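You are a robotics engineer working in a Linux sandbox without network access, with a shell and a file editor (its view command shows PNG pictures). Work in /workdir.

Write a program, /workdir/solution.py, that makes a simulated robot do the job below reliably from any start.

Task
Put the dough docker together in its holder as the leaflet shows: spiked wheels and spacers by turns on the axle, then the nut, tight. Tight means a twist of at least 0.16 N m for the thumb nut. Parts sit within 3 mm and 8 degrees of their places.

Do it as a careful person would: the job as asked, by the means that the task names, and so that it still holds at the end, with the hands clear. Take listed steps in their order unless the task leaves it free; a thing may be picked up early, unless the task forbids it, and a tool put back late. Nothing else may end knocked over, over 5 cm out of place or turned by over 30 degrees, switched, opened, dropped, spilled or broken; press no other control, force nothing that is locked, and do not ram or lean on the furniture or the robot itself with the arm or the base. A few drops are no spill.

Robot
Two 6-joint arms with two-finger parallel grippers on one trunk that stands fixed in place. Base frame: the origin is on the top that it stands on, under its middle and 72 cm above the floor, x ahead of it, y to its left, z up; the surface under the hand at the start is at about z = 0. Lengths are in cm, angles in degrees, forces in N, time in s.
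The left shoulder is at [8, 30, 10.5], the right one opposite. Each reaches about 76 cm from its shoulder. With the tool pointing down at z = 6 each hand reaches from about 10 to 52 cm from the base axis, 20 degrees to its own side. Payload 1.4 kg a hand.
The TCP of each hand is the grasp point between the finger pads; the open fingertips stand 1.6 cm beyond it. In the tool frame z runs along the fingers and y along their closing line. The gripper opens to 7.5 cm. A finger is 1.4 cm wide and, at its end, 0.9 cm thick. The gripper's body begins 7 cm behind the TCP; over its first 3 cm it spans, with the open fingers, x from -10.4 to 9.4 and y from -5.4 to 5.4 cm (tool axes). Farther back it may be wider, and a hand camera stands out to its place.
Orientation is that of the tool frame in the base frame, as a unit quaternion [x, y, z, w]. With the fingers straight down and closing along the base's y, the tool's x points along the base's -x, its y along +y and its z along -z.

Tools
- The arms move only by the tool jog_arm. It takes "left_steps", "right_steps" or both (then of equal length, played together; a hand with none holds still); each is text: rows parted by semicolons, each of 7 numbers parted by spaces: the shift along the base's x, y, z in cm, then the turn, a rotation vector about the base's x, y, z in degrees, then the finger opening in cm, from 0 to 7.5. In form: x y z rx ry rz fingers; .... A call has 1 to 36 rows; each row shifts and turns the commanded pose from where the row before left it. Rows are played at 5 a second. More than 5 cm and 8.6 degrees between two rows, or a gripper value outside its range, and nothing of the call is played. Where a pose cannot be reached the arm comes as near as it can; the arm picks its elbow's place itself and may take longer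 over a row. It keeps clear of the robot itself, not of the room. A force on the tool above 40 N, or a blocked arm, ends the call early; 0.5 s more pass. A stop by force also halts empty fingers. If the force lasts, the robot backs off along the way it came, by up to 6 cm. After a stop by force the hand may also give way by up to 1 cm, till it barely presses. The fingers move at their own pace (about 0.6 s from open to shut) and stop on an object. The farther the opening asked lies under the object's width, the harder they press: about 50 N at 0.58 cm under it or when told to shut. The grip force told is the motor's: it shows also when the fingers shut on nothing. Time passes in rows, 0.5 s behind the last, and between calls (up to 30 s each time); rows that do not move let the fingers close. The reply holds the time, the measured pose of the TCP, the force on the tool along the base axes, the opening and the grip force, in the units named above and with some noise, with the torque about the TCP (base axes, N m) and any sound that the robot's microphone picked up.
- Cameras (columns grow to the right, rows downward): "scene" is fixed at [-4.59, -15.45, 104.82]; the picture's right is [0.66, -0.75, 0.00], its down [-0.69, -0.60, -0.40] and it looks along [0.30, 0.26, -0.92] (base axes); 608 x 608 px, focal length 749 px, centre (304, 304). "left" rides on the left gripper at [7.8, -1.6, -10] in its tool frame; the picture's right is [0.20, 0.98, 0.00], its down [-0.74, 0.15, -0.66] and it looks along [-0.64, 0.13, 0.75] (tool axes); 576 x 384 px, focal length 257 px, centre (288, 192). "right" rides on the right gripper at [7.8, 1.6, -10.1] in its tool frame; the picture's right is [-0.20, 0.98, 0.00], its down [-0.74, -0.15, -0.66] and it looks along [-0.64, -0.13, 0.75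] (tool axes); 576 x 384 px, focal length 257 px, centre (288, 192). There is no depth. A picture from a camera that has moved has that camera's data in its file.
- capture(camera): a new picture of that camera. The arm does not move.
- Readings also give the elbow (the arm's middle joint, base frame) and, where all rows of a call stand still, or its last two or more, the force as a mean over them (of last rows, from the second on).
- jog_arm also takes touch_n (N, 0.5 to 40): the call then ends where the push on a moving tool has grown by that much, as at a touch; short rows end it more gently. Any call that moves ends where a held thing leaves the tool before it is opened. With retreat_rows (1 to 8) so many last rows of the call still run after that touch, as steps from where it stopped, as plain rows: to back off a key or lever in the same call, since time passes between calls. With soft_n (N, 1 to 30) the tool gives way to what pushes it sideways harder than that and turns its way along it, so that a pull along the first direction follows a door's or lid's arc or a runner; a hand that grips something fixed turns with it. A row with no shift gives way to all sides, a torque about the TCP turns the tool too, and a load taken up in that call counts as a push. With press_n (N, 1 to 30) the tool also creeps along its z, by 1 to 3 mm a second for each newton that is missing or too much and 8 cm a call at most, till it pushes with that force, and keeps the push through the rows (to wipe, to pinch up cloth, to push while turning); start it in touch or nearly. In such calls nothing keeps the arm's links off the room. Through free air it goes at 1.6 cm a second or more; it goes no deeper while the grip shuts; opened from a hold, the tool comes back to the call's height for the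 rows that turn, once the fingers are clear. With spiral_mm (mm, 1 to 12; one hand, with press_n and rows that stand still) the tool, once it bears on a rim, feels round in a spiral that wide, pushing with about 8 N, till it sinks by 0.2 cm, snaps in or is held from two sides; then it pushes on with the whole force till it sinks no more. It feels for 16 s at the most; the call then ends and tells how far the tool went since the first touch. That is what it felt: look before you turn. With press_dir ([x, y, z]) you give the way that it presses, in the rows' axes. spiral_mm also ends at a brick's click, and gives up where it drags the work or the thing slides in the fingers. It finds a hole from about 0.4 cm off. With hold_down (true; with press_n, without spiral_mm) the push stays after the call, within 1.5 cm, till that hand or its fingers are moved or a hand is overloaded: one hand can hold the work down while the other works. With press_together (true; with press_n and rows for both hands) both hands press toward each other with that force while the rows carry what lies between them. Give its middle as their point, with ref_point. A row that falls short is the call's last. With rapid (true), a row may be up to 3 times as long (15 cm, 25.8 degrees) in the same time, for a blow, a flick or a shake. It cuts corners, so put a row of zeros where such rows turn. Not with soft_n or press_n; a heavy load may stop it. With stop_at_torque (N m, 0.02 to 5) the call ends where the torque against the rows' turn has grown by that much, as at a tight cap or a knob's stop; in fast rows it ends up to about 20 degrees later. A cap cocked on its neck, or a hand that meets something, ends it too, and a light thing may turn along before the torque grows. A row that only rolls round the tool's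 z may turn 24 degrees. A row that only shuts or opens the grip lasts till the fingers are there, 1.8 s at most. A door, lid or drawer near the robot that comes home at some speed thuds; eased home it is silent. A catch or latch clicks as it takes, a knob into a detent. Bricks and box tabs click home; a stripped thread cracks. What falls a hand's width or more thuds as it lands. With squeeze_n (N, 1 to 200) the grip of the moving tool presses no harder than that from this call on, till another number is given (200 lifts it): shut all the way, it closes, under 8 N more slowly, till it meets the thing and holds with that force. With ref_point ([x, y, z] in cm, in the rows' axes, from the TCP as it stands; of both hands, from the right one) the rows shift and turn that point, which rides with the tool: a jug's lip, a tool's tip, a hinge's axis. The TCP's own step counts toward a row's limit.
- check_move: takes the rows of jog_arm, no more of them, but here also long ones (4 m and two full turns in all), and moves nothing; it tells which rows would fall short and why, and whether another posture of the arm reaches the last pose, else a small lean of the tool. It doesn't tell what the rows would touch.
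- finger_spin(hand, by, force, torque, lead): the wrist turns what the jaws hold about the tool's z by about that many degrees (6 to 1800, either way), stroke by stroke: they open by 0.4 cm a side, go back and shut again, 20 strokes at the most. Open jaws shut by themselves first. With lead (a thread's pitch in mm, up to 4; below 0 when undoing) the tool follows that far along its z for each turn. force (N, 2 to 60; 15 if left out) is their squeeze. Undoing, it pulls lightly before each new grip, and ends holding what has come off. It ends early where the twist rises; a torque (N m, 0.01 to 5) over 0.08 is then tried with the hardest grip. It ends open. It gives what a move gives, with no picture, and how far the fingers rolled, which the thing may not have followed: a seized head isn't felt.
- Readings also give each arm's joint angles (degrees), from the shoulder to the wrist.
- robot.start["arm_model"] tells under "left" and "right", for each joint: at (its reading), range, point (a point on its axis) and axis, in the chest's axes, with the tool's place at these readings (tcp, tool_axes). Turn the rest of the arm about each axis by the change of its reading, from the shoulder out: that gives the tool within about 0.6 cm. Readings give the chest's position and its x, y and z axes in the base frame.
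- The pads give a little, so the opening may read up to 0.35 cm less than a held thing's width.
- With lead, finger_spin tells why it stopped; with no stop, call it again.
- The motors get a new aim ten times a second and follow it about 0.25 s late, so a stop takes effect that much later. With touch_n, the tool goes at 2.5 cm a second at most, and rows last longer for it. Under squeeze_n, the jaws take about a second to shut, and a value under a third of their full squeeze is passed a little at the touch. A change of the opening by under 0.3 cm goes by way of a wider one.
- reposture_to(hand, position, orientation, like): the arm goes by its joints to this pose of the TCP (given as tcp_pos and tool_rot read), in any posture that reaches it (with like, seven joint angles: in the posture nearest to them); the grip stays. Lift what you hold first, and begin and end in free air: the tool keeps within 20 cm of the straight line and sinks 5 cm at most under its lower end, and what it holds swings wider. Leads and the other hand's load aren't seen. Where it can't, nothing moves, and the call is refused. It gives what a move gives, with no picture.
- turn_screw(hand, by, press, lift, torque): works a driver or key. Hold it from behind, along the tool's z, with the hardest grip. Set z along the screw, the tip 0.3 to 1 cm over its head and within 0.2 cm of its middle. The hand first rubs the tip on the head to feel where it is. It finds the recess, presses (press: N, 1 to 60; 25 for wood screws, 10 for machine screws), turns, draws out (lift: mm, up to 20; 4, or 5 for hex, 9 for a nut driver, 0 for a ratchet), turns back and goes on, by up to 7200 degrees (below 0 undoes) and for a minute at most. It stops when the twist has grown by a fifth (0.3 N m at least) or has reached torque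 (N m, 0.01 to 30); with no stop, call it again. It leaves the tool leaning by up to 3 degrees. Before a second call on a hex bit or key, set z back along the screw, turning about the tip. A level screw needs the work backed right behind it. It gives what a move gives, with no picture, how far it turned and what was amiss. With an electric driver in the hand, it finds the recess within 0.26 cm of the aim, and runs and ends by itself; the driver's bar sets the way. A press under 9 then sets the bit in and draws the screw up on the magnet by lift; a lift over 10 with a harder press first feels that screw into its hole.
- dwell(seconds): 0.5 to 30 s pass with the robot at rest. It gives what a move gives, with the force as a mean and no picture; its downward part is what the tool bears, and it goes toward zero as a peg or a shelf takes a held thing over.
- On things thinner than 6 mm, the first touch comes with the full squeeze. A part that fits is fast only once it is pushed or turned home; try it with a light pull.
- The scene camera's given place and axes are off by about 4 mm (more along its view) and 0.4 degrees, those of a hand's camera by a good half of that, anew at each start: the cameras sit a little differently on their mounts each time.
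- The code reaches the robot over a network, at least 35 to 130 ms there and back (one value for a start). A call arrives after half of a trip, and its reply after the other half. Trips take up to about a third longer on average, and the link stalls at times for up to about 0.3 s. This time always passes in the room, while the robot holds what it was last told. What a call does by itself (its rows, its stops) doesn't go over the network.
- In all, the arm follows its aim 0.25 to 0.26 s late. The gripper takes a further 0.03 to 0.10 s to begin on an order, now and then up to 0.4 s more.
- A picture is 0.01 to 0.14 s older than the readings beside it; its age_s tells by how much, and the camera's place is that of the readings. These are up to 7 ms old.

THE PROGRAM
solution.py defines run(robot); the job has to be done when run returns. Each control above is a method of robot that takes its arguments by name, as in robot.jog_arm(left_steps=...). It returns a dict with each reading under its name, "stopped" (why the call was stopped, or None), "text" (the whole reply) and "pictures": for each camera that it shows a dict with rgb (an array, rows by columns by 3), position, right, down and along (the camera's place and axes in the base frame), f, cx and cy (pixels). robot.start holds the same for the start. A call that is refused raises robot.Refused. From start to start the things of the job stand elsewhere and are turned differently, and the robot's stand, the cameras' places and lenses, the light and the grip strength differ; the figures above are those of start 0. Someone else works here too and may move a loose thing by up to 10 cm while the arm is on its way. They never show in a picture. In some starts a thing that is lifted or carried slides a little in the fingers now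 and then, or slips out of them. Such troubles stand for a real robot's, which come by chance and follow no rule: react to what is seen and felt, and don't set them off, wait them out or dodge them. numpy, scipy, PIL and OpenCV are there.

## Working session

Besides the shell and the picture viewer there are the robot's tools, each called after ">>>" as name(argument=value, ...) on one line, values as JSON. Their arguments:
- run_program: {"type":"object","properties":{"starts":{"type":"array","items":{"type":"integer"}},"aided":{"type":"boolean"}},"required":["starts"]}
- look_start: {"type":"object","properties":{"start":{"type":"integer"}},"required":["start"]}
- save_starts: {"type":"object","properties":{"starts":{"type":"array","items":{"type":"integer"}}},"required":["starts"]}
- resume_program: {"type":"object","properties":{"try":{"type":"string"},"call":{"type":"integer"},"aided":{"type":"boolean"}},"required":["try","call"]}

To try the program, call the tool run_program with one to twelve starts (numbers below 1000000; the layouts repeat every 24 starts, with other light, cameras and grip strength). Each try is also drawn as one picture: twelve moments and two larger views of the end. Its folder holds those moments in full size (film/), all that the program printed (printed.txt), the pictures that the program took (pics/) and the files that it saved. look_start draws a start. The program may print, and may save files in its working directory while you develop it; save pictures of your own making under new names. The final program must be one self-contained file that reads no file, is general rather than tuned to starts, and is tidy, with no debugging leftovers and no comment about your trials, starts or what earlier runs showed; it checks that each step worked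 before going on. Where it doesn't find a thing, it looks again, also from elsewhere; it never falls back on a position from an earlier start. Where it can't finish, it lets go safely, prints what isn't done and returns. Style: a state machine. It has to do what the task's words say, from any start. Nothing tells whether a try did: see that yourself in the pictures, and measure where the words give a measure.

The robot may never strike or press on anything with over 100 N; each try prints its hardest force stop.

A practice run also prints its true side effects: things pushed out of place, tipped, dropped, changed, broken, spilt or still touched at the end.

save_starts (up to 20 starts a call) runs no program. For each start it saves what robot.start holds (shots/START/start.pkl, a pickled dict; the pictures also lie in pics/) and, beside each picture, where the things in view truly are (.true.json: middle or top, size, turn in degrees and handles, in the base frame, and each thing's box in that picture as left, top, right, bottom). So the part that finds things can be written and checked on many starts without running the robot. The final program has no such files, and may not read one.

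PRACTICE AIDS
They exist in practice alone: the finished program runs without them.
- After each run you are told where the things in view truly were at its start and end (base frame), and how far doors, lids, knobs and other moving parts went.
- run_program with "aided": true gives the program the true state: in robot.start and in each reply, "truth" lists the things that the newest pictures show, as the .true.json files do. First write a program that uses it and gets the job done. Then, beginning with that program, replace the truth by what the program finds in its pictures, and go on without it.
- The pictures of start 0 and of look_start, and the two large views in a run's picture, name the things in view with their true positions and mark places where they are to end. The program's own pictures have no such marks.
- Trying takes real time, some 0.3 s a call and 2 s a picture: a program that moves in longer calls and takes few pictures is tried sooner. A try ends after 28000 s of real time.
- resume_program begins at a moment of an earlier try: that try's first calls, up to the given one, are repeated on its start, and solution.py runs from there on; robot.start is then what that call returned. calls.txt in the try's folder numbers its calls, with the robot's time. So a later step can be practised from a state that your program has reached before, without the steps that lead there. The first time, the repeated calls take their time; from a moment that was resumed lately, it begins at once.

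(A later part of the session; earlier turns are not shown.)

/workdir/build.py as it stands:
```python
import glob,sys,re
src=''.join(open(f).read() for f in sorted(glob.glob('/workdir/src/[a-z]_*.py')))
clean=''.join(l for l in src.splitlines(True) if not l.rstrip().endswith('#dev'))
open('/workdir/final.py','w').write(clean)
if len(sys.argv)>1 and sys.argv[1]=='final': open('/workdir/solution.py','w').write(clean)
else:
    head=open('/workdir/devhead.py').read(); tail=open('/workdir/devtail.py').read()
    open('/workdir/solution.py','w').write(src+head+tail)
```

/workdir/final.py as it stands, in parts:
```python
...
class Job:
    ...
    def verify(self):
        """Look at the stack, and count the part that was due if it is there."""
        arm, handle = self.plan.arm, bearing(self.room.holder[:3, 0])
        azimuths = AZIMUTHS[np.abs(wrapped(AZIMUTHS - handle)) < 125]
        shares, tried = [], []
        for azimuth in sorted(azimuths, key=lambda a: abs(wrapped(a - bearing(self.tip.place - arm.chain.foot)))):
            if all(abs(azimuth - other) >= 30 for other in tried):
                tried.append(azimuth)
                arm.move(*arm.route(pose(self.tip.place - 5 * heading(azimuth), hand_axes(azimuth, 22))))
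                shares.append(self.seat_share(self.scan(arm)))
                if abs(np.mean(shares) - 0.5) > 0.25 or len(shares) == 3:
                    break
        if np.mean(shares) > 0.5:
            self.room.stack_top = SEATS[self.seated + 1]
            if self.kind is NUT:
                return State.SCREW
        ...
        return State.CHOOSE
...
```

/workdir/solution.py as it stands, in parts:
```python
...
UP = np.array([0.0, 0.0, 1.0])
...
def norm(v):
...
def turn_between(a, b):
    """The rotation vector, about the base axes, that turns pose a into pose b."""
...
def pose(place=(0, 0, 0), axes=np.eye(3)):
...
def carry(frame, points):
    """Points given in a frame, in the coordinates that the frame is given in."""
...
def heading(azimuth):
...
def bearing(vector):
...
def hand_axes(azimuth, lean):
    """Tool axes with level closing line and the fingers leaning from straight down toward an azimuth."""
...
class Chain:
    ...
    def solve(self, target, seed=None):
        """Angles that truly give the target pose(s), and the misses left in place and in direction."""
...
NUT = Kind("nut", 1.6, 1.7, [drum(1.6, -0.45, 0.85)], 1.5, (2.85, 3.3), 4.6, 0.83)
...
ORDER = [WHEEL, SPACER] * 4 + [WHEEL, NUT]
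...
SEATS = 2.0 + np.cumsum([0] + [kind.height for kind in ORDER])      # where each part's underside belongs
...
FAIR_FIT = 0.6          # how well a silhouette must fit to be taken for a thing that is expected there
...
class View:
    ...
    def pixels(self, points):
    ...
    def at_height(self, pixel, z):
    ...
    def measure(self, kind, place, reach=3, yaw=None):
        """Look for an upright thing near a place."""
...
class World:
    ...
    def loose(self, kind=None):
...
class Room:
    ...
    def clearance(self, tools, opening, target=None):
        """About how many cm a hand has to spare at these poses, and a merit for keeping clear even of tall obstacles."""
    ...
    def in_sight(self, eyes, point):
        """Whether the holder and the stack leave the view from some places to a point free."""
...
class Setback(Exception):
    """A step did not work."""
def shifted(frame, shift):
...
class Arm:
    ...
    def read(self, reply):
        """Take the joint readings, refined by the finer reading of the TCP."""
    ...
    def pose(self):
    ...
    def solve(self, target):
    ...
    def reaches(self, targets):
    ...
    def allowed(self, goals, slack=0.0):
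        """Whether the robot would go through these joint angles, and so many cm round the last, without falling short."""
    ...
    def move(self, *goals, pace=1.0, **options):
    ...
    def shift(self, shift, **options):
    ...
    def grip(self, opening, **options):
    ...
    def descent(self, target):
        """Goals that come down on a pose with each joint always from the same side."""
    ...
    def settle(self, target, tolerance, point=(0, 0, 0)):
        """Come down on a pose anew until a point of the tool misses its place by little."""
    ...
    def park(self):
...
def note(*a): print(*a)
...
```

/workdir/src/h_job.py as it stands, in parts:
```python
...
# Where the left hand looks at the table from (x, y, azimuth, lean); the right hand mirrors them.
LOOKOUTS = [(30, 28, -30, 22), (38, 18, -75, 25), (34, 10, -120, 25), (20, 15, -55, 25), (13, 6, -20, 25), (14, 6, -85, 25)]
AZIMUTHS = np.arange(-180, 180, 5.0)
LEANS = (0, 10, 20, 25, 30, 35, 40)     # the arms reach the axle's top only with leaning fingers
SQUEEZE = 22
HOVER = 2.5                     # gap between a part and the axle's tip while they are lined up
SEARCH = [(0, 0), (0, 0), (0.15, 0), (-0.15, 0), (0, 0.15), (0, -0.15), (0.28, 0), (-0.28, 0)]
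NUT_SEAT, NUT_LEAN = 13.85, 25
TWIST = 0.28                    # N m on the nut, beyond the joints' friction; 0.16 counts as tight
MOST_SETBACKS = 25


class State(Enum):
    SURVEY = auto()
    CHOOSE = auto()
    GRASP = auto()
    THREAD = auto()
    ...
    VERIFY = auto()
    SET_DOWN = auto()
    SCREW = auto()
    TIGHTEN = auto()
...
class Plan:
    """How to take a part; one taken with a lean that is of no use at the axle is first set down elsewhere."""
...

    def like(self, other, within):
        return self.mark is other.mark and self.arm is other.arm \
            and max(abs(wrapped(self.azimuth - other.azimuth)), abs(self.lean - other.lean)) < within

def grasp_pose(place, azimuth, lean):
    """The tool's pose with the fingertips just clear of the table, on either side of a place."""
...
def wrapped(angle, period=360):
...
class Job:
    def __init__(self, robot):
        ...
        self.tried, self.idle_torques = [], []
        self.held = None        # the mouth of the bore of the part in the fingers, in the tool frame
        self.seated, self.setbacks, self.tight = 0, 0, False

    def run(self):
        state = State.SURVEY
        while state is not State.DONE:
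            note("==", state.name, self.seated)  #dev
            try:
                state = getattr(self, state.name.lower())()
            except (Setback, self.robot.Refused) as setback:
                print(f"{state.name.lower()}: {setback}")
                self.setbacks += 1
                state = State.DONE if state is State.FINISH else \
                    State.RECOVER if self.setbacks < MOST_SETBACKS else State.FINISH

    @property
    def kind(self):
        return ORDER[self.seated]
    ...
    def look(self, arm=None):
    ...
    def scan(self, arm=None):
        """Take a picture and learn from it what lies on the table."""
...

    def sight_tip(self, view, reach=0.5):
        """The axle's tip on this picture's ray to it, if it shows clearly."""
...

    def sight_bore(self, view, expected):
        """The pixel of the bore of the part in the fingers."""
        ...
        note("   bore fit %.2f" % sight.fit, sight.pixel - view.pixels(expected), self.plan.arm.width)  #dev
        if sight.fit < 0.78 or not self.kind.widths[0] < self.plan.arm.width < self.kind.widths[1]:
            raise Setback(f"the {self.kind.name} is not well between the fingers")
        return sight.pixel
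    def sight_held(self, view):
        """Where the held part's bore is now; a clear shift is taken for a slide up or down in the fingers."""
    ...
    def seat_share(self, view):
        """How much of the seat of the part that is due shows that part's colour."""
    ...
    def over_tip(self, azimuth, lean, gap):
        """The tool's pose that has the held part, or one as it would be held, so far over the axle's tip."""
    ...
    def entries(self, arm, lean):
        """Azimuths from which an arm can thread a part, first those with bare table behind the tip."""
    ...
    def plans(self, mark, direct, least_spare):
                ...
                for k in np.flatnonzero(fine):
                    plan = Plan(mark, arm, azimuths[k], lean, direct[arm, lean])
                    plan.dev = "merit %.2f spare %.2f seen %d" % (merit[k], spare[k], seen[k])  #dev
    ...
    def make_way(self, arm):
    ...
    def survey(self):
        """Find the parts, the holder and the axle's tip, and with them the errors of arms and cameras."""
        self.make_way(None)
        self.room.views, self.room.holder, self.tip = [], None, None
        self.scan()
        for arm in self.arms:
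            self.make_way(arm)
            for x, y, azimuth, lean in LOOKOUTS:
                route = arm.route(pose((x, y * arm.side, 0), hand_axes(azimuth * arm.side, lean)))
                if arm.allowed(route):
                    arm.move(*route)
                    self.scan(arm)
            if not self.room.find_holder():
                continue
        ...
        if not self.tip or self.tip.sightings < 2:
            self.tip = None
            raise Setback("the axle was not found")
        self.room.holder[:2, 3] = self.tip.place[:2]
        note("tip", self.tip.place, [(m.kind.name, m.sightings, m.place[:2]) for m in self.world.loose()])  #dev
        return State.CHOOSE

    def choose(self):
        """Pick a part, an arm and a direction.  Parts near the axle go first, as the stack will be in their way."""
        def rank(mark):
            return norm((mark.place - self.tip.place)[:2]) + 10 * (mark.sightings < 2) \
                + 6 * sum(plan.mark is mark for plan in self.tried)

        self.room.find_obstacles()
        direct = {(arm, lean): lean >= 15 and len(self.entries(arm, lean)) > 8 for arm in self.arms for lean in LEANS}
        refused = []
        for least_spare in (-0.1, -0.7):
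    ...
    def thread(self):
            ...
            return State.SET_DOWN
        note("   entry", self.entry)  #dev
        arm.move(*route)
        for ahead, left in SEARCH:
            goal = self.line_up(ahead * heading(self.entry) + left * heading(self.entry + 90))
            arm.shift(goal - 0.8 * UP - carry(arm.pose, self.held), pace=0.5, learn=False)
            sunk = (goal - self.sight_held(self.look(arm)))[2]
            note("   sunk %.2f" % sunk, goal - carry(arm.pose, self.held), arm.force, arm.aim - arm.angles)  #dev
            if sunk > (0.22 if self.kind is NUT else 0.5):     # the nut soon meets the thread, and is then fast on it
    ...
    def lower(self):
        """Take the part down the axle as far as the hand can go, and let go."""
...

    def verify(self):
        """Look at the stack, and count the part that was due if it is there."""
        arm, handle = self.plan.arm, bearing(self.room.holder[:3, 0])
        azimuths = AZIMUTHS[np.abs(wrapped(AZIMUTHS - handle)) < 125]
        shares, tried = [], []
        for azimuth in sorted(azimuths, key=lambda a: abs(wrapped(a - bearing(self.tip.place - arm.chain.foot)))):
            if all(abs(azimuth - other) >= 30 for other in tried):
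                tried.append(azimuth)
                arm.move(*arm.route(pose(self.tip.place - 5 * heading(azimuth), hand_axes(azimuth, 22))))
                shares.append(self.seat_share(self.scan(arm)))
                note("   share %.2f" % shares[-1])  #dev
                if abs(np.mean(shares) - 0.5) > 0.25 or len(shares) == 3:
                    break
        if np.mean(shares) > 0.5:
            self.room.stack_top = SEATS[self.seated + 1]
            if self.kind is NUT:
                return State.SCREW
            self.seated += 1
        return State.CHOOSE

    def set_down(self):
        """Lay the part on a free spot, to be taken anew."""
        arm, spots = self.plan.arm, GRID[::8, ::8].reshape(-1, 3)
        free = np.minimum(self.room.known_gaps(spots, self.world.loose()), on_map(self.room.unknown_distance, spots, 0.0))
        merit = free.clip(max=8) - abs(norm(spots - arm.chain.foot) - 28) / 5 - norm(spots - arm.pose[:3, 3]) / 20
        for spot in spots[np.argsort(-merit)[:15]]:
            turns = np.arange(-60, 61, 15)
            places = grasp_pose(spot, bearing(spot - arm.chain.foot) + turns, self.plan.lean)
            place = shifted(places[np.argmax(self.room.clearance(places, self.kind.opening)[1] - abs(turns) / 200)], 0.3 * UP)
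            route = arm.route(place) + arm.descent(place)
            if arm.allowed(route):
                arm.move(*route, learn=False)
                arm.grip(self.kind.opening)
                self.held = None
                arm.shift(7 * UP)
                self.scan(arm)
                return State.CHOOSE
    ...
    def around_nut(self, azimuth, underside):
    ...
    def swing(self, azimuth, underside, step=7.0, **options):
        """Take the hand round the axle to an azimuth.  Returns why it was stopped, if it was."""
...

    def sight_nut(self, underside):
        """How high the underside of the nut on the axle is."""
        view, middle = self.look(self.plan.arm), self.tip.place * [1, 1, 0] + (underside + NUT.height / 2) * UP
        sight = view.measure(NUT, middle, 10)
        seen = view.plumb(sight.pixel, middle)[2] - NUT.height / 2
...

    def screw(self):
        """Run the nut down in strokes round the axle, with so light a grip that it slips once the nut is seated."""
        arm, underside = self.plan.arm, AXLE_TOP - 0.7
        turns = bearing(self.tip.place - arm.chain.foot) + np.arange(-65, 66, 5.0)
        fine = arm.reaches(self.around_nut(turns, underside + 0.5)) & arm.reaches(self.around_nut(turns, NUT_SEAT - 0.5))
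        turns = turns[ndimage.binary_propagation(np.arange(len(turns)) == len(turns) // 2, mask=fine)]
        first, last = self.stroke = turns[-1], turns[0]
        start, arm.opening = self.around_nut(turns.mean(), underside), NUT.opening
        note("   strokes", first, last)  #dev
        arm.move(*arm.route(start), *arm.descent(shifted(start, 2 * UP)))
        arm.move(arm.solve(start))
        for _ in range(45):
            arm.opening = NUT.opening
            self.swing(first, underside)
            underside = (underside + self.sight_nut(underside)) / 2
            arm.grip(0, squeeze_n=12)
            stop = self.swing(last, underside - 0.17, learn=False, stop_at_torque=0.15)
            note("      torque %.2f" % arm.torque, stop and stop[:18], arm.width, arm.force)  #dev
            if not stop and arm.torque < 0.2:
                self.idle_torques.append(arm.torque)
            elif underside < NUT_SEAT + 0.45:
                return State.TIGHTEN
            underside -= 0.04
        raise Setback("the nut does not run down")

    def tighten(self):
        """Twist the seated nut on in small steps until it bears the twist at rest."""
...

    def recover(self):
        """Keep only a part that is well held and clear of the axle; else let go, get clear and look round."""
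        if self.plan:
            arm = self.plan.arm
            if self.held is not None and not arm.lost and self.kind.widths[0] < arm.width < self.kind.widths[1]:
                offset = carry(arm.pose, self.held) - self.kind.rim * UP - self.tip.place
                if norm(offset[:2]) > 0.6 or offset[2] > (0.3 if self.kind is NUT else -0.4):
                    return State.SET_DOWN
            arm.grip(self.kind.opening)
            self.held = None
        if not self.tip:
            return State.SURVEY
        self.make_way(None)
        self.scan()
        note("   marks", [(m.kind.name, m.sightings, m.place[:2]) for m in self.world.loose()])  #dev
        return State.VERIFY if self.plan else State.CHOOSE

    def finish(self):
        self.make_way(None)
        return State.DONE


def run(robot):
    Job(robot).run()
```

```bash
cd /workdir && cp -r src src_c4 && python - <<'EOF'
import re
p='src/h_job.py'; s=open(p).read()
def rep(a,b,n=1):
    global s
    assert s.count(a)>=1,(a,s.count(a))
    assert n==0 or s.count(a)==n,(a,s.count(a))
    s=s.replace(a,b)
def method(name,new):
    global s
    m=re.search(r'    def %s\(.*?(?=\n    def |\n    @property|\n    # ---|\n\ndef run)'%name,s,re.S)
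    s=s[:m.start()]+new.strip('\n')+'\n'+s[m.end():]

rep('''LOOKOUTS = [(30, 28, -30, 22), (38, 18, -75, 25), (34, 10, -120, 25), (20, 15, -55, 25), (13, 6, -20, 25), (14, 6, -85, 25)]
''','''LOOKOUTS = [(30, 28, -30, 22), (38, 18, -75, 25), (34, 10, -120, 25), (20, 15, -55, 25), (13, 6, -20, 25),
            (14, 6, -85, 25)]
OUTER_LOOKOUTS = [(12, 48, 105, 22), (24, 40, 60, 22), (28, 34, 10, 22), (30, 14, -10, 22)]
''')
rep('''LEANS = (0, 10, 20, 25, 30, 35, 40)     # the arms reach the axle's top only with leaning fingers
''','''LEANS = (0, 10, 20, 25, 30, 35, 40)
THREADING_LEANS = (20, 25, 30)  # the arms reach the axle's top only with leaning fingers
''')
rep('SEARCH = [(0, 0)','PROBES = [(0, 0)'); rep('in SEARCH:','in PROBES:')
rep('MOST_SETBACKS = 25\n','MOST_STEPS, MOST_TOURS = 220, 3\n')
rep('''    CHOOSE = auto()
''','''    SEARCH = auto()
    LOOK_ROUND = auto()
    CHOOSE = auto()
''')
rep('''    SET_DOWN = auto()
''','''    LEVEL = auto()
    SET_DOWN = auto()
''')
rep('''    def like(self, other, within):
        return self.mark is other.mark and self.arm is other.arm \\
''','''    def takes(self, mark):
        return norm(self.mark.place - mark.place) < 1

    def like(self, other, within):
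        return self.takes(other.mark) and self.arm is other.arm \\
''')
rep('sum(plan.mark is mark for plan in self.tried)','sum(plan.takes(mark) for plan in self.tried)')
rep('''        self.seated, self.setbacks, self.tight = 0, 0, False
''','''        self.seated, self.tours, self.nut_height = 0, 0, NUT_START
        self.unverified = self.levelled = self.tight = False
        self.setbacks = 0  #dev
        self.troubles = (Setback, robot.Refused, ValueError, IndexError, cv2.error)
''')
rep('NUT_SEAT, NUT_LEAN = 13.85, 25\n','NUT_START, NUT_SEAT = 14.7, 13.85       # the nut\'s underside on the first turn of the thread, and on the stack\nNUT_LEAN = 25\n')
s=s.replace('''    def run(self):
        state = State.SURVEY
        while state is not State.DONE:
            note("==", state.name, self.seated)  #dev
            try:
                state = getattr(self, state.name.lower())()
            except (Setback, self.robot.Refused) as setback:
                print(f"{state.name.lower()}: {setback}")
                self.setbacks += 1
                state = State.DONE if state is State.FINISH else \\
                    State.RECOVER if self.setbacks < MOST_SETBACKS else State.FINISH
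''','''    def run(self):
        state, steps = State.SURVEY, 0
        while state is not State.DONE:
            steps += 1
            state = state if steps < MOST_STEPS else State.FINISH
            note("==", state.name, self.seated)  #dev
            try:
                state = getattr(self, state.name.lower())()
            except self.troubles as trouble:
                print(f"{state.name.lower()}: {trouble}")
                if not isinstance(trouble, Setback): traceback.print_exc(file=sys.stdout)  #dev
                self.setbacks += 1  #dev
                state = State.RECOVER
''')
rep('''    def sight_tip(self''','''    def tour(self, arm, lookouts):
        """Look at the table with a hand's camera; each further tour for the same thing looks a little differently."""
        self.make_way(arm)
        for x, y, azimuth, lean in lookouts:
            azimuth += (0, 20, -20)[self.tours % 3]
            route = arm.route(pose((x, y * arm.side, 0), hand_axes(azimuth * arm.side, lean)))
            if arm.allowed(route):
                arm.move(*route)
                self.scan(arm)

    def sight_tip(self''')
rep('''        if sight.fit < 0.78 or not self.kind.widths[0] < self.plan.arm.width < self.kind.widths[1]:
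''','''        if sight.fit < 0.78 or not self.well_gripped():
''')
rep('''    def sight_bore(self''','''    def well_gripped(self):
        return self.kind.widths[0] < self.plan.arm.width < self.kind.widths[1]

    def sight_bore(self''')
rep('''plan = Plan(mark, arm, azimuths[k], lean, direct[arm, lean])''','''plan = Plan(mark, arm, azimuths[k], lean, direct[arm, lean] and seen[k])''')
rep('''        self.make_way(None)
        self.room.views, self.room.holder, self.tip = [], None, None
        self.scan()
        for arm in self.arms:
            self.make_way(arm)
            for x, y, azimuth, lean in LOOKOUTS:
                route = arm.route(pose((x, y * arm.side, 0), hand_axes(azimuth * arm.side, lean)))
                if arm.allowed(route):
                    arm.move(*route)
                    self.scan(arm)
''','''        self.make_way(None)
        self.room.holder, self.tip = None, None
        self.scan()
        for arm in self.arms:
            self.tour(arm, LOOKOUTS)
''')
rep('''            self.tip = None
            raise Setback("the axle was not found")
        self.room.holder[:2, 3] = self.tip.place[:2]
''','''            self.tours += 1
            return State.SURVEY if self.tours < MOST_TOURS else State.FINISH
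        self.room.holder[:2, 3], self.tours, self.surveyed = self.tip.place[:2], 0, True
''')
rep('self.unverified = self.levelled','self.surveyed = self.unverified = self.levelled')
rep('''    def choose(self):''','''    def search(self):
        """Look for the part that is due from all sides."""
        if self.tours >= MOST_TOURS:
            print(f"no {self.kind.name} can be seen and reached")
            return State.FINISH
        for arm in self.arms:
            self.tour(arm, OUTER_LOOKOUTS + LOOKOUTS)
        self.tours += 1
        return State.LOOK_ROUND

    def look_round(self):
        """See where things lie now, with the arms out of the picture."""
        self.make_way(None)
        self.scan()
        note("   marks", [(m.kind.name, m.sightings, m.place[:2]) for m in self.world.loose()])  #dev
        return State.CHOOSE

    def choose(self):''')
rep('''        direct = {(arm, lean): lean >= 15 and len(self.entries(arm, lean)) > 8 for arm in self.arms for lean in LEANS}
''','''        direct = {(arm, lean): lean in THREADING_LEANS and len(self.entries(arm, lean)) > 8
                  for arm in self.arms for lean in LEANS}
''')
rep('''        self.tip = None
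        raise Setback(f"no {self.kind.name} can be seen and reached")
''','''        return State.SEARCH
''')
method('grasp','''
    def locate(self, place):
        """The planned part's place by the hand's camera; the place last known if the holder hides it."""
        mark, view = self.plan.mark, self.scan(self.plan.arm)
        sight = next((sight for sight in view.sights if sight.mark is mark), None) or view.measure(mark.kind, place, 8)
        note("   located %.2f" % sight.fit, sight.mark is not None, sight.pixel - view.pixels(place))  #dev
        if sight.fit > FAIR_FIT:
            return view.at_height(sight.pixel, mark.kind.height / 2)
        mark.there = mark.there and not self.room.in_sight(view.pose[None, :3, 3], place)[0]
        if not mark.there:
            raise Setback(f"the {mark.kind.name} is not where it was")
        return place

    def grasp(self):
        """Come down over the part, correcting by sight, and take it."""
        plan, arm, kind = self.plan, self.plan.arm, self.kind

        def around(place, above):
            return shifted(grasp_pose(place, plan.azimuth, plan.lean), above * UP)

        self.tried.append(plan)
        place = plan.mark.place
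        arm.move(*arm.route(around(place, 0)), arm.solve(around(place, 7)))
        place = self.locate(place)
        arm.move(*arm.descent(around(place, 2.2)))
        place = self.locate(place)
        arm.settle(around(place, 2.2), 0.12)
        grasp = around(place, -0.15)
        arm.move(arm.solve(grasp), learn=False)
        note("   down", (grasp - arm.pose)[:3, 3], turn_between(arm.pose, grasp), arm.force)  #dev
        if 0.15 < (arm.pose - grasp)[2, 3] < 0.6:
            arm.shift(((grasp - arm.pose)[2, 3] - 0.1) * UP, learn=False)
            note("   down", (grasp - arm.pose)[:3, 3], turn_between(arm.pose, grasp), arm.force)  #dev
        if (arm.pose - grasp)[2, 3] > 0.45:
            raise Setback(f"the fingers do not get down beside the {kind.name}")
        arm.grip(0, squeeze_n=SQUEEZE)
        plan.mark.there = False
        if not self.well_gripped():
            raise Setback(f"the fingers close to {arm.width} cm on the {kind.name}")
        bore = (place + (arm.pose - grasp)[:3, 3]) * [1, 1, 0] + kind.rim * UP
        if plan.direct:
            view = self.look(arm)
            bore = view.at_height(self.sight_bore(view, bore), kind.rim)
        self.held = carry(np.linalg.inv(arm.pose), bore)
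        note("   held", self.held, "yaw", wrapped(plan.mark.yaw - plan.azimuth, 30), (grasp - arm.pose)[:3, 3])  #dev
        return State.THREAD if plan.direct else State.SET_DOWN
''')
rep('''        note("   entry", self.entry)  #dev
''','''        note("   entry", self.entry)  #dev
        self.unverified, self.levelled, self.nut_height = True, False, NUT_START
''')
rep('''            sunk = (goal - self.sight_held(self.look(arm)))[2]
''','''            sunk = (goal - (self.sight_held(self.look(arm)) if self.kind is NUT else carry(arm.pose, self.held)))[2]
''')
method('verify','''
    def verify(self):
        """Look at the stack, and count the part that was due if it is there."""
        arm, handle = self.plan.arm, bearing(self.room.holder[:3, 0])
        azimuths = AZIMUTHS[np.abs(wrapped(AZIMUTHS - handle)) < 125]
        shares, tried = [], []
        for azimuth in sorted(azimuths, key=lambda a: abs(wrapped(a - bearing(self.tip.place - arm.chain.foot)))):
            if all(abs(azimuth - other) >= 30 for other in tried):
                tried.append(azimuth)
                arm.move(*arm.route(pose(self.tip.place - 5 * heading(azimuth), hand_axes(azimuth, 22))))
                view = self.scan(arm)
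                shares.append(self.seat_share(view))
                note("   share %.2f" % shares[-1])  #dev
                if abs(np.mean(shares) - 0.5) > 0.25 or len(shares) == 3:
                    break
        if np.mean(shares) > 0.5:
            self.room.stack_top, self.tours = SEATS[self.seated + 1], 0
            if self.kind is NUT:
                return State.SCREW
            self.seated, self.unverified = self.seated + 1, False
            return State.CHOOSE
        if not self.levelled and self.sight_tip(view) is None:
            return State.LEVEL
        self.unverified = False
        return State.LOOK_ROUND

    def level(self):
        """A part may be stuck askew on the tip: nudge it level with the fingertips, so that it slides down."""
        arm, self.levelled = self.plan.arm, True
        arm.opening = 0.9 * self.kind.radius
        for azimuth in bearing(self.tip.place - arm.chain.foot) + np.array([-30, 30]):
            over = self.over_tip(azimuth, NUT_LEAN, 3)
            arm.move(*arm.route(over), arm.solve(over))
            arm.shift(-2.6 * UP, pace=0.5, learn=False)
        return State.VERIFY
''')
rep('''            place = shifted(places[np.argmax(self.room.clearance(places, self.kind.opening)[1] - abs(turns) / 200)], 0.3 * UP)
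''','''            place = places[np.argmax(self.room.clearance(places, self.kind.opening)[1] - abs(turns) / 200)]
            place = shifted(place, 0.1 * UP)
''')
rep('''                self.held = None
                arm.shift(7 * UP)
''','''                self.held, self.unverified = None, False
                arm.shift(7 * UP)
''')
rep('''    def sight_nut(self, underside):
        """How high the underside of the nut on the axle is."""
        view, middle = self.look(self.plan.arm), self.tip.place * [1, 1, 0] + (underside + NUT.height / 2) * UP
''','''    def sight_nut(self, underside):
        """How high the underside of the nut on the axle is."""
        view, middle = self.look(self.plan.arm), self.tip.place * [1, 1, 0] + (underside + NUT.height / 2) * UP
''')
method('screw','''
    def screw(self):
        """Run the nut down in strokes round the axle, with so light a grip that it slips once the nut is seated."""
        arm = self.plan.arm
        turns = bearing(self.tip.place - arm.chain.foot) + np.arange(-65, 66, 5.0)
        fine = arm.reaches(self.around_nut(turns, NUT_START + 0.5)) & arm.reaches(self.around_nut(turns, NUT_SEAT - 0.5))
        turns = turns[ndimage.binary_propagation(np.arange(len(turns)) == len(turns) // 2, mask=fine)]
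        first, last = self.stroke = turns[-1], turns[0]
        start, arm.opening = self.around_nut(turns.mean(), self.nut_height), NUT.opening
        note("   strokes", first, last)  #dev
        arm.move(*arm.route(start), *arm.descent(shifted(start, 2 * UP)))
        arm.move(arm.solve(start))
        for _ in range(45):
            arm.opening = NUT.opening
            self.swing(first, self.nut_height)
            self.nut_height = (self.nut_height + self.sight_nut(self.nut_height)) / 2
            arm.grip(0, squeeze_n=12)
            stop = self.swing(last, self.nut_height - 0.17, learn=False, stop_at_torque=0.15)
            note("      torque %.2f" % arm.torque, stop and stop[:18], arm.width, arm.force)  #dev
            if not stop and arm.torque < 0.2:
                self.idle_torques.append(arm.torque)
            elif self.nut_height < NUT_SEAT + 0.45:
                return State.TIGHTEN
            self.nut_height -= 0.04
        raise Setback("the nut does not run down")
''')
method('recover','''
    def recover(self):
        """Keep only a part that is well held and clear of the axle; else let go and see how things stand."""
        if not self.surveyed:
            return State.SURVEY
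        if self.plan:
            arm = self.plan.arm
            if self.held is not None and not arm.lost and self.well_gripped():
                offset = carry(arm.pose, self.held) - self.kind.rim * UP - self.tip.place
                if norm(offset[:2]) > 0.6 or offset[2] > (0.3 if self.kind is NUT else -0.4):
                    return State.SET_DOWN
            arm.grip(self.kind.opening)
            self.held = None
            if self.unverified:
                return State.VERIFY
            arm.move(*arm.route(arm.pose))
            self.scan(arm)
        return State.LOOK_ROUND
''')
method('finish','''
    def finish(self):
        """Let go, take the hands away and tell what is left to do."""
        if self.held is not None:
            with suppress(*self.troubles):
                self.set_down()
        for arm in self.arms:
            with suppress(*self.troubles):
                arm.grip(max(arm.opening, self.kind.opening))
                arm.park()
        if self.tight:
            print("done: all parts are on the axle and the nut is tight")
        else:
            print("not done:", ", ".join(kind.name for kind in ORDER[self.seated:]), "still to be fitted, and the nut tightened")
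        return State.DONE
''')
open(p,'w').write(s)
EOF
python build.py && python -c "import ast;ast.parse(open('solution.py').read())" && diff <(sed -n 1,2000p src_c4/h_job.py) src/h_job.py | head -5; grep -n "def " src/h_job.py
```

```text
6c6,8
< LOOKOUTS = [(30, 28, -30, 22), (38, 18, -75, 25), (34, 10, -120, 25), (20, 15, -55, 25), (13, 6, -20, 25), (14, 6, -85, 25)]
---
> LOOKOUTS = [(30, 28, -30, 22), (38, 18, -75, 25), (34, 10, -120, 25), (20, 15, -55, 25), (13, 6, -20, 25),
>             (14, 6, -85, 25)]
48:    def takes(self, mark):
51:    def like(self, other, within):
56:def grasp_pose(place, azimuth, lean):
64:def wrapped(angle, period=360):
69:    def __init__(self, robot):
81:    def run(self):
96:    def kind(self):
101:    def look(self, arm=None):
109:    def scan(self, arm=None):
120:    def tour(self, arm, lookouts):
130:    def sight_tip(self, view, reach=0.5):
140:    def well_gripped(self):
143:    def sight_bore(self, view, expected):
151:    def sight_held(self, view):
161:    def seat_share(self, view):
170:    def over_tip(self, azimuth, lean, gap):
177:    def entries(self, arm, lean):
189:    def plans(self, mark, direct, least_spare):
208:    def make_way(self, arm):
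215:    def survey(self):
240:    def search(self):
250:    def look_round(self):
257:    def choose(self):
259:        def rank(mark):
282:    def locate(self, place):
294:    def grasp(self):
298:        def around(place, above):
328:    def line_up(self, aside):
341:    def thread(self):
365:    def lower(self):
377:    def verify(self):
402:    def level(self):
412:    def set_down(self):
432:    def around_nut(self, azimuth, underside):
435:    def swing(self, azimuth, underside, step=7.0, **options):
442:    def sight_nut(self, underside):
452:    def screw(self):
477:    def tighten(self):
495:    def recover(self):
513:    def finish(self):
529:def run(robot):
```

```bash
cd /workdir && python - <<'EOF'
p='src/h_job.py'; s=open(p).read()
s=s.replace("            self.room.stack_top, self.tours = SEATS[self.seated + 1], 0\n","            self.room.stack_top = SEATS[self.seated + 1]\n")
s=s.replace("        self.held = carry(np.linalg.inv(arm.pose), bore)\n","        self.held, self.tours = carry(np.linalg.inv(arm.pose), bore), 0\n")
open(p,'w').write(s)
EOF
sed -i 's/^LIMIT = .*/LIMIT = 6000/' devhead.py; python build.py; python -m pyflakes final.py 2>&1 | head
```

```text
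python3.13: No module named pyflakes
```

>>> run_program(starts=[23,18,5,12,16,3], aided=true)

```text
start 23: the program ran to its end; ended at 822 s after 372 calls; force stops 0; side effects: none; picture: runs/024_start23/film.png
truly, at the start (base frame, cm): spiked wheel middle [14.5, 8.2, 0.7], turned -125.0 degrees; spacer middle [19.8, -0.6, 0.6], turned 0.0 degrees; spiked wheel middle [12.6, 20.5, 0.7], turned -89.0 degrees; spacer middle [19.8, -7.2, 0.6], turned -173.0 degrees; spiked wheel middle [26.1, 16.7, 0.7], turned 169.0 degrees; spacer middle [29.2, -4.9, 0.6], turned 83.0 degrees; spiked wheel middle [25.2, 26.4, 0.7], turned 41.0 degrees; spacer middle [23.8, -0.4, 0.6], turned 136.0 degrees; spiked wheel middle [39.5, 17.2, 0.7], turned -32.0 degrees; thumb nut middle [38.7, -3.7, 0.9], turned -61.0 degrees; window gable middle [38.5, -20.0, 5.7], turned -90.0 degrees; roof panel middle [43.0, -20.0, 4.9], turned -90.0 degrees; door gable middle [34.0, -20.0, 5.7], turned -90.0 degrees; roof panel middle [47.5, -20.0, 4.9], turned -90.0 degrees; large panel holder middle [36.3, -20.0, 1.0], turned -90.0 degrees; gingerbread wall middle [29.5, -20.0, 3.3], turned -90.0 degrees
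truly, at the end (base frame, cm): spiked wheel middle [28.0, 7.1, 5.3], turned -129.0 degrees; spiked wheel middle [28.0, 7.0, 13.0], turned -179.0 degrees; spacer middle [28.0, 7.0, 11.7], turned -163.0 degrees; spiked wheel middle [28.0, 7.1, 2.7], turned 169.0 degrees; spacer middle [27.9, 7.0, 9.1], turned 144.0 degrees; spiked wheel middle [28.0, 7.0, 7.9], turned -58.0 degrees; spiked wheel middle [28.0, 7.0, 10.4], turned 19.0 degrees; thumb nut middle [28.0, 7.0, 14.8], turned -106.0 degrees; iced cake board middle [33.0, -45.0, 0.9], turned -90.0 degrees; gingerbread chimney middle [29.0, -65.5, 2.0], turned -90.0 degrees; door gable middle [34.0, -20.0, 5.7], turned -90.0 degrees; gingerbread wall middle [29.5, -20.0, 3.3], turned -90.0 degrees; gingerbread wall middle [25.0, -20.0, 3.3], turned -90.0 degrees; gingerbread fence middle [36.5, -66.0, 2.5], turned -90.0 degrees; window gable middle [38.5, -20.0, 5.7], turned -90.0 degrees; gingerbread man middle [41.7, -66.0, 3.7], turned -90.0 degrees
seated 9 tight True setbacks 1 real 2033 cpu 143 sim 821.8 {'jog_arm': (227, 1637), 'capture': (101, 152), 'check_move': (44, 70)}

start 18: the program ran to its end; ended at 869 s after 385 calls; force stops 0; side effects: none; picture: runs/024_start18/film.png
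truly, at the start (base frame, cm): spiked wheel middle [12.7, 6.7, 0.7], turned 15.0 degrees; spacer middle [21.6, 1.8, 0.6], turned -148.0 degrees; spiked wheel middle [15.6, 22.4, 0.7], turned 179.0 degrees; spacer middle [24.6, -7.4, 0.6], turned 143.0 degrees; spiked wheel middle [31.1, 17.0, 0.7], turned -80.0 degrees; spacer middle [39.0, -5.4, 0.6], turned 123.0 degrees; spiked wheel middle [32.2, 31.8, 0.7], turned -18.0 degrees; spacer middle [32.1, -7.1, 0.6], turned 124.0 degrees; spiked wheel middle [46.6, 25.7, 0.7], turned 152.0 degrees; thumb nut middle [38.3, 0.5, 0.9], turned 74.0 degrees; window gable middle [38.5, -20.0, 5.7], turned -90.0 degrees; roof panel middle [43.0, -20.0, 4.9], turned -90.0 degrees; door gable middle [34.0, -20.0, 5.7], turned -90.0 degrees; roof panel middle [47.5, -20.0, 4.9], turned -90.0 degrees; large panel holder middle [36.3, -20.0, 1.0], turned -90.0 degrees; gingerbread wall middle [29.5, -20.0, 3.3], turned -90.0 degrees
truly, at the end (base frame, cm): spiked wheel middle [28.1, 7.0, 5.3], turned 20.0 degrees; spiked wheel middle [28.1, 7.0, 10.4], turned 90.0 degrees; spiked wheel middle [28.0, 7.0, 2.7], turned -45.0 degrees; spacer middle [28.1, 7.0, 11.7], turned 180.0 degrees; spiked wheel middle [28.0, 7.0, 7.9], turned -86.0 degrees; spiked wheel middle [28.1, 7.0, 13.0], turned 98.0 degrees; thumb nut middle [28.1, 7.0, 14.8], turned 95.0 degrees; iced cake board middle [33.0, -45.0, 0.9], turned -90.0 degrees; gingerbread chimney middle [29.0, -65.5, 2.0], turned -90.0 degrees; door gable middle [34.0, -20.0, 5.7], turned -90.0 degrees; gingerbread fence middle [36.5, -66.0, 2.5], turned -90.0 degrees; gingerbread wall middle [29.5, -20.0, 3.3], turned -90.0 degrees; gingerbread wall middle [25.0, -20.0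, 3.3], turned -90.0 degrees; gingerbread man middle [41.7, -66.0, 3.7], turned -90.0 degrees; window gable middle [38.5, -20.0, 5.7], turned -90.0 degrees; roof panel middle [43.0, -20.0, 4.9], turned -90.0 degrees
seated 9 tight True setbacks 1 real 2117 cpu 152 sim 868.7 {'jog_arm': (235, 1722), 'capture': (103, 151), 'check_move': (47, 68)}

start 5: the program ran to its end; ended at 956 s after 428 calls; force stops 0; side effects: none; picture: runs/024_start5/film.png
truly, at the start (base frame, cm): spiked wheel middle [14.6, 10.4, 0.7], turned 77.0 degrees; spacer middle [8.9, 3.8, 0.6], turned -82.0 degrees; spiked wheel middle [16.2, 22.1, 0.7], turned 155.0 degrees; spacer middle [12.0, -12.5, 0.6], turned -163.0 degrees; spiked wheel middle [33.4, 12.0, 0.7], turned -81.0 degrees; spacer middle [31.7, -9.9, 0.6], turned 83.0 degrees; spiked wheel middle [30.3, 29.5, 0.7], turned -2.0 degrees; spacer middle [16.4, -7.3, 0.6], turned -2.0 degrees; spiked wheel middle [42.3, 11.9, 0.7], turned -156.0 degrees; thumb nut middle [38.6, -10.1, 0.9], turned -28.0 degrees; roof panel middle [38.0, -25.0, 4.9], turned -90.0 degrees; roof panel middle [42.5, -25.0, 4.9], turned -90.0 degrees; window gable middle [33.5, -25.0, 5.7], turned -90.0 degrees; door gable middle [29.0, -25.0, 5.7], turned -90.0 degrees; large panel holder middle [31.3, -25.0, 1.0], turned -90.0 degrees; gingerbread wall middle [24.5, -25.0, 3.3], turned -90.0 degrees
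truly, at the end (base frame, cm): spiked wheel middle [23.0, 2.0, 2.7], turned 75.0 degrees; spiked wheel middle [22.9, 2.0, 7.9], turned 74.0 degrees; spiked wheel middle [23.0, 2.0, 5.3], turned -164.0 degrees; spiked wheel middle [23.0, 2.0, 13.0], turned -21.0 degrees; spiked wheel middle [23.0, 2.0, 10.4], turned 115.0 degrees; thumb nut middle [23.0, 2.0, 14.8], turned 38.0 degrees; iced cake board middle [28.0, -50.0, 0.9], turned -90.0 degrees; door gable middle [29.0, -25.0, 5.7], turned -90.0 degrees; window gable middle [33.5, -25.0, 5.7], turned -90.0 degrees; gingerbread wall middle [24.5, -25.0, 3.3], turned -90.0 degrees; roof panel middle [38.0, -25.0, 4.9], turned -90.0 degrees; gingerbread wall middle [20.0, -25.0, 3.3], turned -90.0 degrees; large panel holder middle [31.3, -25.0, 1.0], turned -90.0 degrees; roof panel middle [42.5, -25.0, 4.9], turned -90.0 degrees; leaflet middle [57.9, -50.0, 13.3], turned -90.0 degrees; gingerbread chimney middle [24.0, -70.5, 2.0], turned -90.0 degrees
seated 9 tight True setbacks 3 real 2295 cpu 160 sim 956.3 {'jog_arm': (265, 1877), 'capture': (111, 164), 'check_move': (51, 74), 'reposture_to': (1, 1)}

start 12: the program ran to its end; ended at 787 s after 354 calls; force stops 0; side effects: none; picture: runs/024_start12/film.png
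truly, at the start (base frame, cm): spiked wheel middle [11.8, 18.4, 0.7], turned 76.0 degrees; spacer middle [24.6, -5.5, 0.6], turned 136.0 degrees; spiked wheel middle [29.4, 37.0, 0.7], turned -93.0 degrees; spacer middle [20.2, 3.3, 0.6], turned -157.0 degrees; spiked wheel middle [27.4, 16.1, 0.7], turned -177.0 degrees; spacer middle [36.5, -7.5, 0.6], turned -132.0 degrees; spiked wheel middle [28.1, 26.0, 0.7], turned -96.0 degrees; spacer middle [36.2, -0.8, 0.6], turned 126.0 degrees; spiked wheel middle [44.4, 20.7, 0.7], turned 148.0 degrees; thumb nut middle [42.6, -2.2, 0.9], turned 132.0 degrees; window gable middle [38.5, -20.0, 5.7], turned -90.0 degrees; roof panel middle [43.0, -20.0, 4.9], turned -90.0 degrees; door gable middle [34.0, -20.0, 5.7], turned -90.0 degrees; roof panel middle [47.5, -20.0, 4.9], turned -90.0 degrees; large panel holder middle [36.3, -20.0, 1.0], turned -90.0 degrees; gingerbread wall middle [29.5, -20.0, 3.3], turned -90.0 degrees
truly, at the end (base frame, cm): spiked wheel middle [28.0, 7.0, 7.9], turned 34.0 degrees; spiked wheel middle [27.9, 7.0, 13.0], turned -170.0 degrees; spiked wheel middle [27.9, 7.0, 2.7], turned -180.0 degrees; spiked wheel middle [27.9, 7.0, 5.3], turned -168.0 degrees; spiked wheel middle [27.9, 7.0, 10.4], turned 110.0 degrees; thumb nut middle [28.0, 7.0, 14.8], turned -166.0 degrees; iced cake board middle [33.0, -45.0, 0.9], turned -90.0 degrees; gingerbread chimney middle [29.0, -65.5, 2.0], turned -90.0 degrees; door gable middle [34.0, -20.0, 5.7], turned -90.0 degrees; gingerbread wall middle [29.5, -20.0, 3.3], turned -90.0 degrees; gingerbread wall middle [25.0, -20.0, 3.3], turned -90.0 degrees; gingerbread fence middle [36.5, -66.0, 2.5], turned -90.0 degrees; window gable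 middle [38.5, -20.0, 5.7], turned -90.0 degrees; gingerbread man middle [41.7, -66.0, 3.7], turned -90.0 degrees; roof panel middle [43.0, -20.0, 4.9], turned -90.0 degrees; large panel holder middle [36.3, -20.0, 1.0], turned -90.0 degrees
seated 9 tight True setbacks 0 real 1974 cpu 120 sim 787.0 {'jog_arm': (222, 1650), 'capture': (90, 130), 'check_move': (42, 47)}

start 16: the program ran to its end; ended at 1434 s after 915 calls; force stops 0; side effects: none; picture: runs/024_start16/film.png
truly, at the start (base frame, cm): spiked wheel middle [15.0, 8.5, 0.7], turned -147.0 degrees; spacer middle [12.5, -6.0, 0.6], turned 151.0 degrees; spiked wheel middle [3.0, 15.0, 0.7], turned -135.0 degrees; spacer middle [14.9, -20.5, 0.6], turned -54.0 degrees; spiked wheel middle [27.0, 9.6, 0.7], turned -170.0 degrees; spacer middle [34.2, -12.7, 0.6], turned -99.0 degrees; spiked wheel middle [22.8, 18.1, 0.7], turned -100.0 degrees; spacer middle [26.3, -13.3, 0.6], turned 48.0 degrees; spiked wheel middle [38.2, 14.6, 0.7], turned 30.0 degrees; thumb nut middle [29.1, -6.2, 0.9], turned -158.0 degrees; roof panel middle [38.0, -25.0, 4.9], turned -90.0 degrees; roof panel middle [42.5, -25.0, 4.9], turned -90.0 degrees; window gable middle [33.5, -25.0, 5.7], turned -90.0 degrees; door gable middle [29.0, -25.0, 5.7], turned -90.0 degrees; large panel holder middle [31.3, -25.0, 1.0], turned -90.0 degrees; gingerbread wall middle [24.5, -25.0, 3.3], turned -90.0 degrees
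truly, at the end (base frame, cm): spiked wheel middle [23.0, 2.0, 2.7], turned 170.0 degrees; spiked wheel middle [23.1, 2.0, 13.0], turned -120.0 degrees; spacer middle [23.1, 2.0, 11.7], turned -48.0 degrees; spiked wheel middle [23.1, 2.0, 5.3], turned -155.0 degrees; spiked wheel middle [23.0, 2.0, 7.9], turned -170.0 degrees; spacer middle [23.0, 2.0, 9.1], turned 38.0 degrees; spiked wheel middle [23.1, 2.0, 10.4], turned 25.0 degrees; thumb nut middle [23.0, 2.0, 14.8], turned -121.0 degrees; iced cake board middle [28.0, -50.0, 0.9], turned -90.0 degrees; door gable middle [29.0, -25.0, 5.7], turned -90.0 degrees; window gable middle [33.5, -25.0, 5.7], turned -90.0 degrees; gingerbread wall middle [24.5, -25.0, 3.3], turned -90.0 degrees; roof panel middle [38.0, -25.0, 4.9], turned -90.0 degrees; gingerbread wall middle [20.0, -25.0, 3.3], turned -90.0 degrees; large panel holder middle [31.3, -25.0, 1.0], turned -90.0 degrees; roof panel middle [42.5, -25.0, 4.9], turned -90.0 degrees
seated 9 tight True setbacks 6 real 3368 cpu 340 sim 1433.8 {'jog_arm': (360, 2305), 'capture': (187, 275), 'check_move': (366, 430), 'reposture_to': (2, 2)}

start 3: the program ran to its end; ended at 880 s after 404 calls; force stops 0; side effects: none; picture: runs/024_start3/film.png
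truly, at the start (base frame, cm): spiked wheel middle [9.6, 9.6, 0.7], turned 144.0 degrees; spacer middle [14.7, 1.5, 0.6], turned 106.0 degrees; spiked wheel middle [22.9, 26.5, 0.7], turned 96.0 degrees; spacer middle [13.1, -9.9, 0.6], turned 148.0 degrees; spiked wheel middle [31.9, 18.4, 0.7], turned -92.0 degrees; spacer middle [25.8, -5.5, 0.6], turned 30.0 degrees; spiked wheel middle [36.9, 31.7, 0.7], turned -161.0 degrees; spacer middle [20.5, -0.2, 0.6], turned -116.0 degrees; spiked wheel middle [40.0, 21.4, 0.7], turned 173.0 degrees; thumb nut middle [34.3, 0.0, 0.9], turned -151.0 degrees; window gable middle [38.5, -20.0, 5.7], turned -90.0 degrees; roof panel middle [43.0, -20.0, 4.9], turned -90.0 degrees; door gable middle [34.0, -20.0, 5.7], turned -90.0 degrees; roof panel middle [47.5, -20.0, 4.9], turned -90.0 degrees; large panel holder middle [36.3, -20.0, 1.0], turned -90.0 degrees; gingerbread wall middle [29.5, -20.0, 3.3], turned -90.0 degrees
truly, at the end (base frame, cm): spiked wheel middle [27.9, 7.0, 5.3], turned 126.0 degrees; spacer middle [28.0, 7.0, 9.1], turned 105.0 degrees; spiked wheel middle [28.0, 7.0, 10.4], turned 79.0 degrees; spacer middle [28.0, 7.0, 11.7], turned 179.0 degrees; spiked wheel middle [27.9, 7.0, 2.7], turned -145.0 degrees; spiked wheel middle [28.0, 7.0, 13.0], turned 121.0 degrees; spiked wheel middle [27.9, 7.0, 7.9], turned 110.0 degrees; thumb nut middle [28.0, 7.0, 14.8], turned -110.0 degrees; iced cake board middle [33.0, -45.0, 0.9], turned -90.0 degrees; gingerbread chimney middle [29.0, -65.5, 2.0], turned -90.0 degrees; door gable middle [34.0, -20.0, 5.7], turned -90.0 degrees; gingerbread wall middle [29.5, -20.0, 3.3], turned -90.0 degrees; gingerbread wall middle [25.0, -20.0, 3.3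], turned -90.0 degrees; gingerbread fence middle [36.5, -66.0, 2.5], turned -90.0 degrees; window gable middle [38.5, -20.0, 5.7], turned -90.0 degrees; gingerbread man middle [41.7, -66.0, 3.7], turned -90.0 degrees
seated 9 tight True setbacks 2 real 2208 cpu 147 sim 880.1 {'jog_arm': (259, 1815), 'capture': (103, 149), 'check_move': (42, 74)}
```

```bash
cd /workdir; for r in 23 18 5 12 3 16; do echo "--- $r"; grep -E "^(grasp|thread|lower|verify|set_down|screw|tighten|recover|choose|search|level|look_round|survey|finish):|STOP|ODD|Trace|== (SEARCH|LEVEL|SET_DOWN)" runs/024_start$r/out.txt | sed 's/  */ /g' | cut -c1-230 | uniq | head -30; done
```

```text
--- 23
grasp: the wheel is not where it was
== SET_DOWN 8
STOP left ['stopped in row 15 (left hand): the torque grew by the amount asked; the commanded pose is now the measured one']
--- 18
grasp: the wheel is not where it was
== SET_DOWN 4
== SET_DOWN 9
STOP left ['stopped in row 16 (left hand): the torque grew by the amount asked; the commanded pose is now the measured one']
--- 5
STOP right ['right hand out of reach, approached as far as the arm can: row 2 (row 2: the arm would meet the other arm; short by 0.9 cm and 0.0 degrees)']
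grasp: the right arm was stopped: a pose was out of reach
STOP left ['heard: thud', 'stopped in row 11 (left hand): the held thing left the tool; the commanded pose is now the measured one']
thread: the left arm was stopped: stopped in row 11 (left hand): the held thing left the tool; the commanded pose is now the measured one
== SET_DOWN 6
grasp: the wheel is not where it was
STOP right ['stopped in row 16 (right hand): the torque grew by the amount asked; the commanded pose is now the measured one']
--- 12
STOP right ['stopped in row 15 (right hand): the torque grew by the amount asked; the commanded pose is now the measured one']
--- 3
STOP left ['stopped in row 8 (left hand): the held thing left the tool; the commanded pose is now the measured one']
thread: the left arm was stopped: stopped in row 8 (left hand): the held thing left the tool; the commanded pose is now the measured one
== SET_DOWN 9
STOP left ['stopped in row 14 (left hand): the torque grew by the amount asked; the commanded pose is now the measured one']
tighten: the nut is not seen on the axle
STOP left ['stopped in row 4 (left hand): the torque grew by the amount asked; the commanded pose is now the measured one']
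--- 16
grasp: the fingers close to 4.56 cm on the wheel
== SET_DOWN 3
grasp: the spacer is not where it was
thread: the spacer is not well between the fingers
== SET_DOWN 3
STOP left ['stopped in row 4 (left hand): the held thing left the tool; the commanded pose is now the measured one']
thread: the left arm was stopped: stopped in row 4 (left hand): the held thing left the tool; the commanded pose is now the measured one
STOP left ['left hand out of reach, approached as far as the arm can: row 2 (row 2: the arm would meet the other arm; short by 2.6 cm and 2.0 degrees)', 'the left forearm leant on something, up to 7 N']
grasp: the left arm was stopped: a pose was out of reach
STOP left ['left hand out of reach, approached as far as the arm can: row 6 (row 6: the arm would meet the other arm; short by 1.1 cm and 1.0 degrees)', 'the left forearm leant on something, up to 8 N']
recover: the left arm was stopped: a pose was out of reach
== SEARCH 8
STOP right ['stopped in row 5 (right hand): the torque grew by the amount asked; the commanded pose is now the measured one']
```

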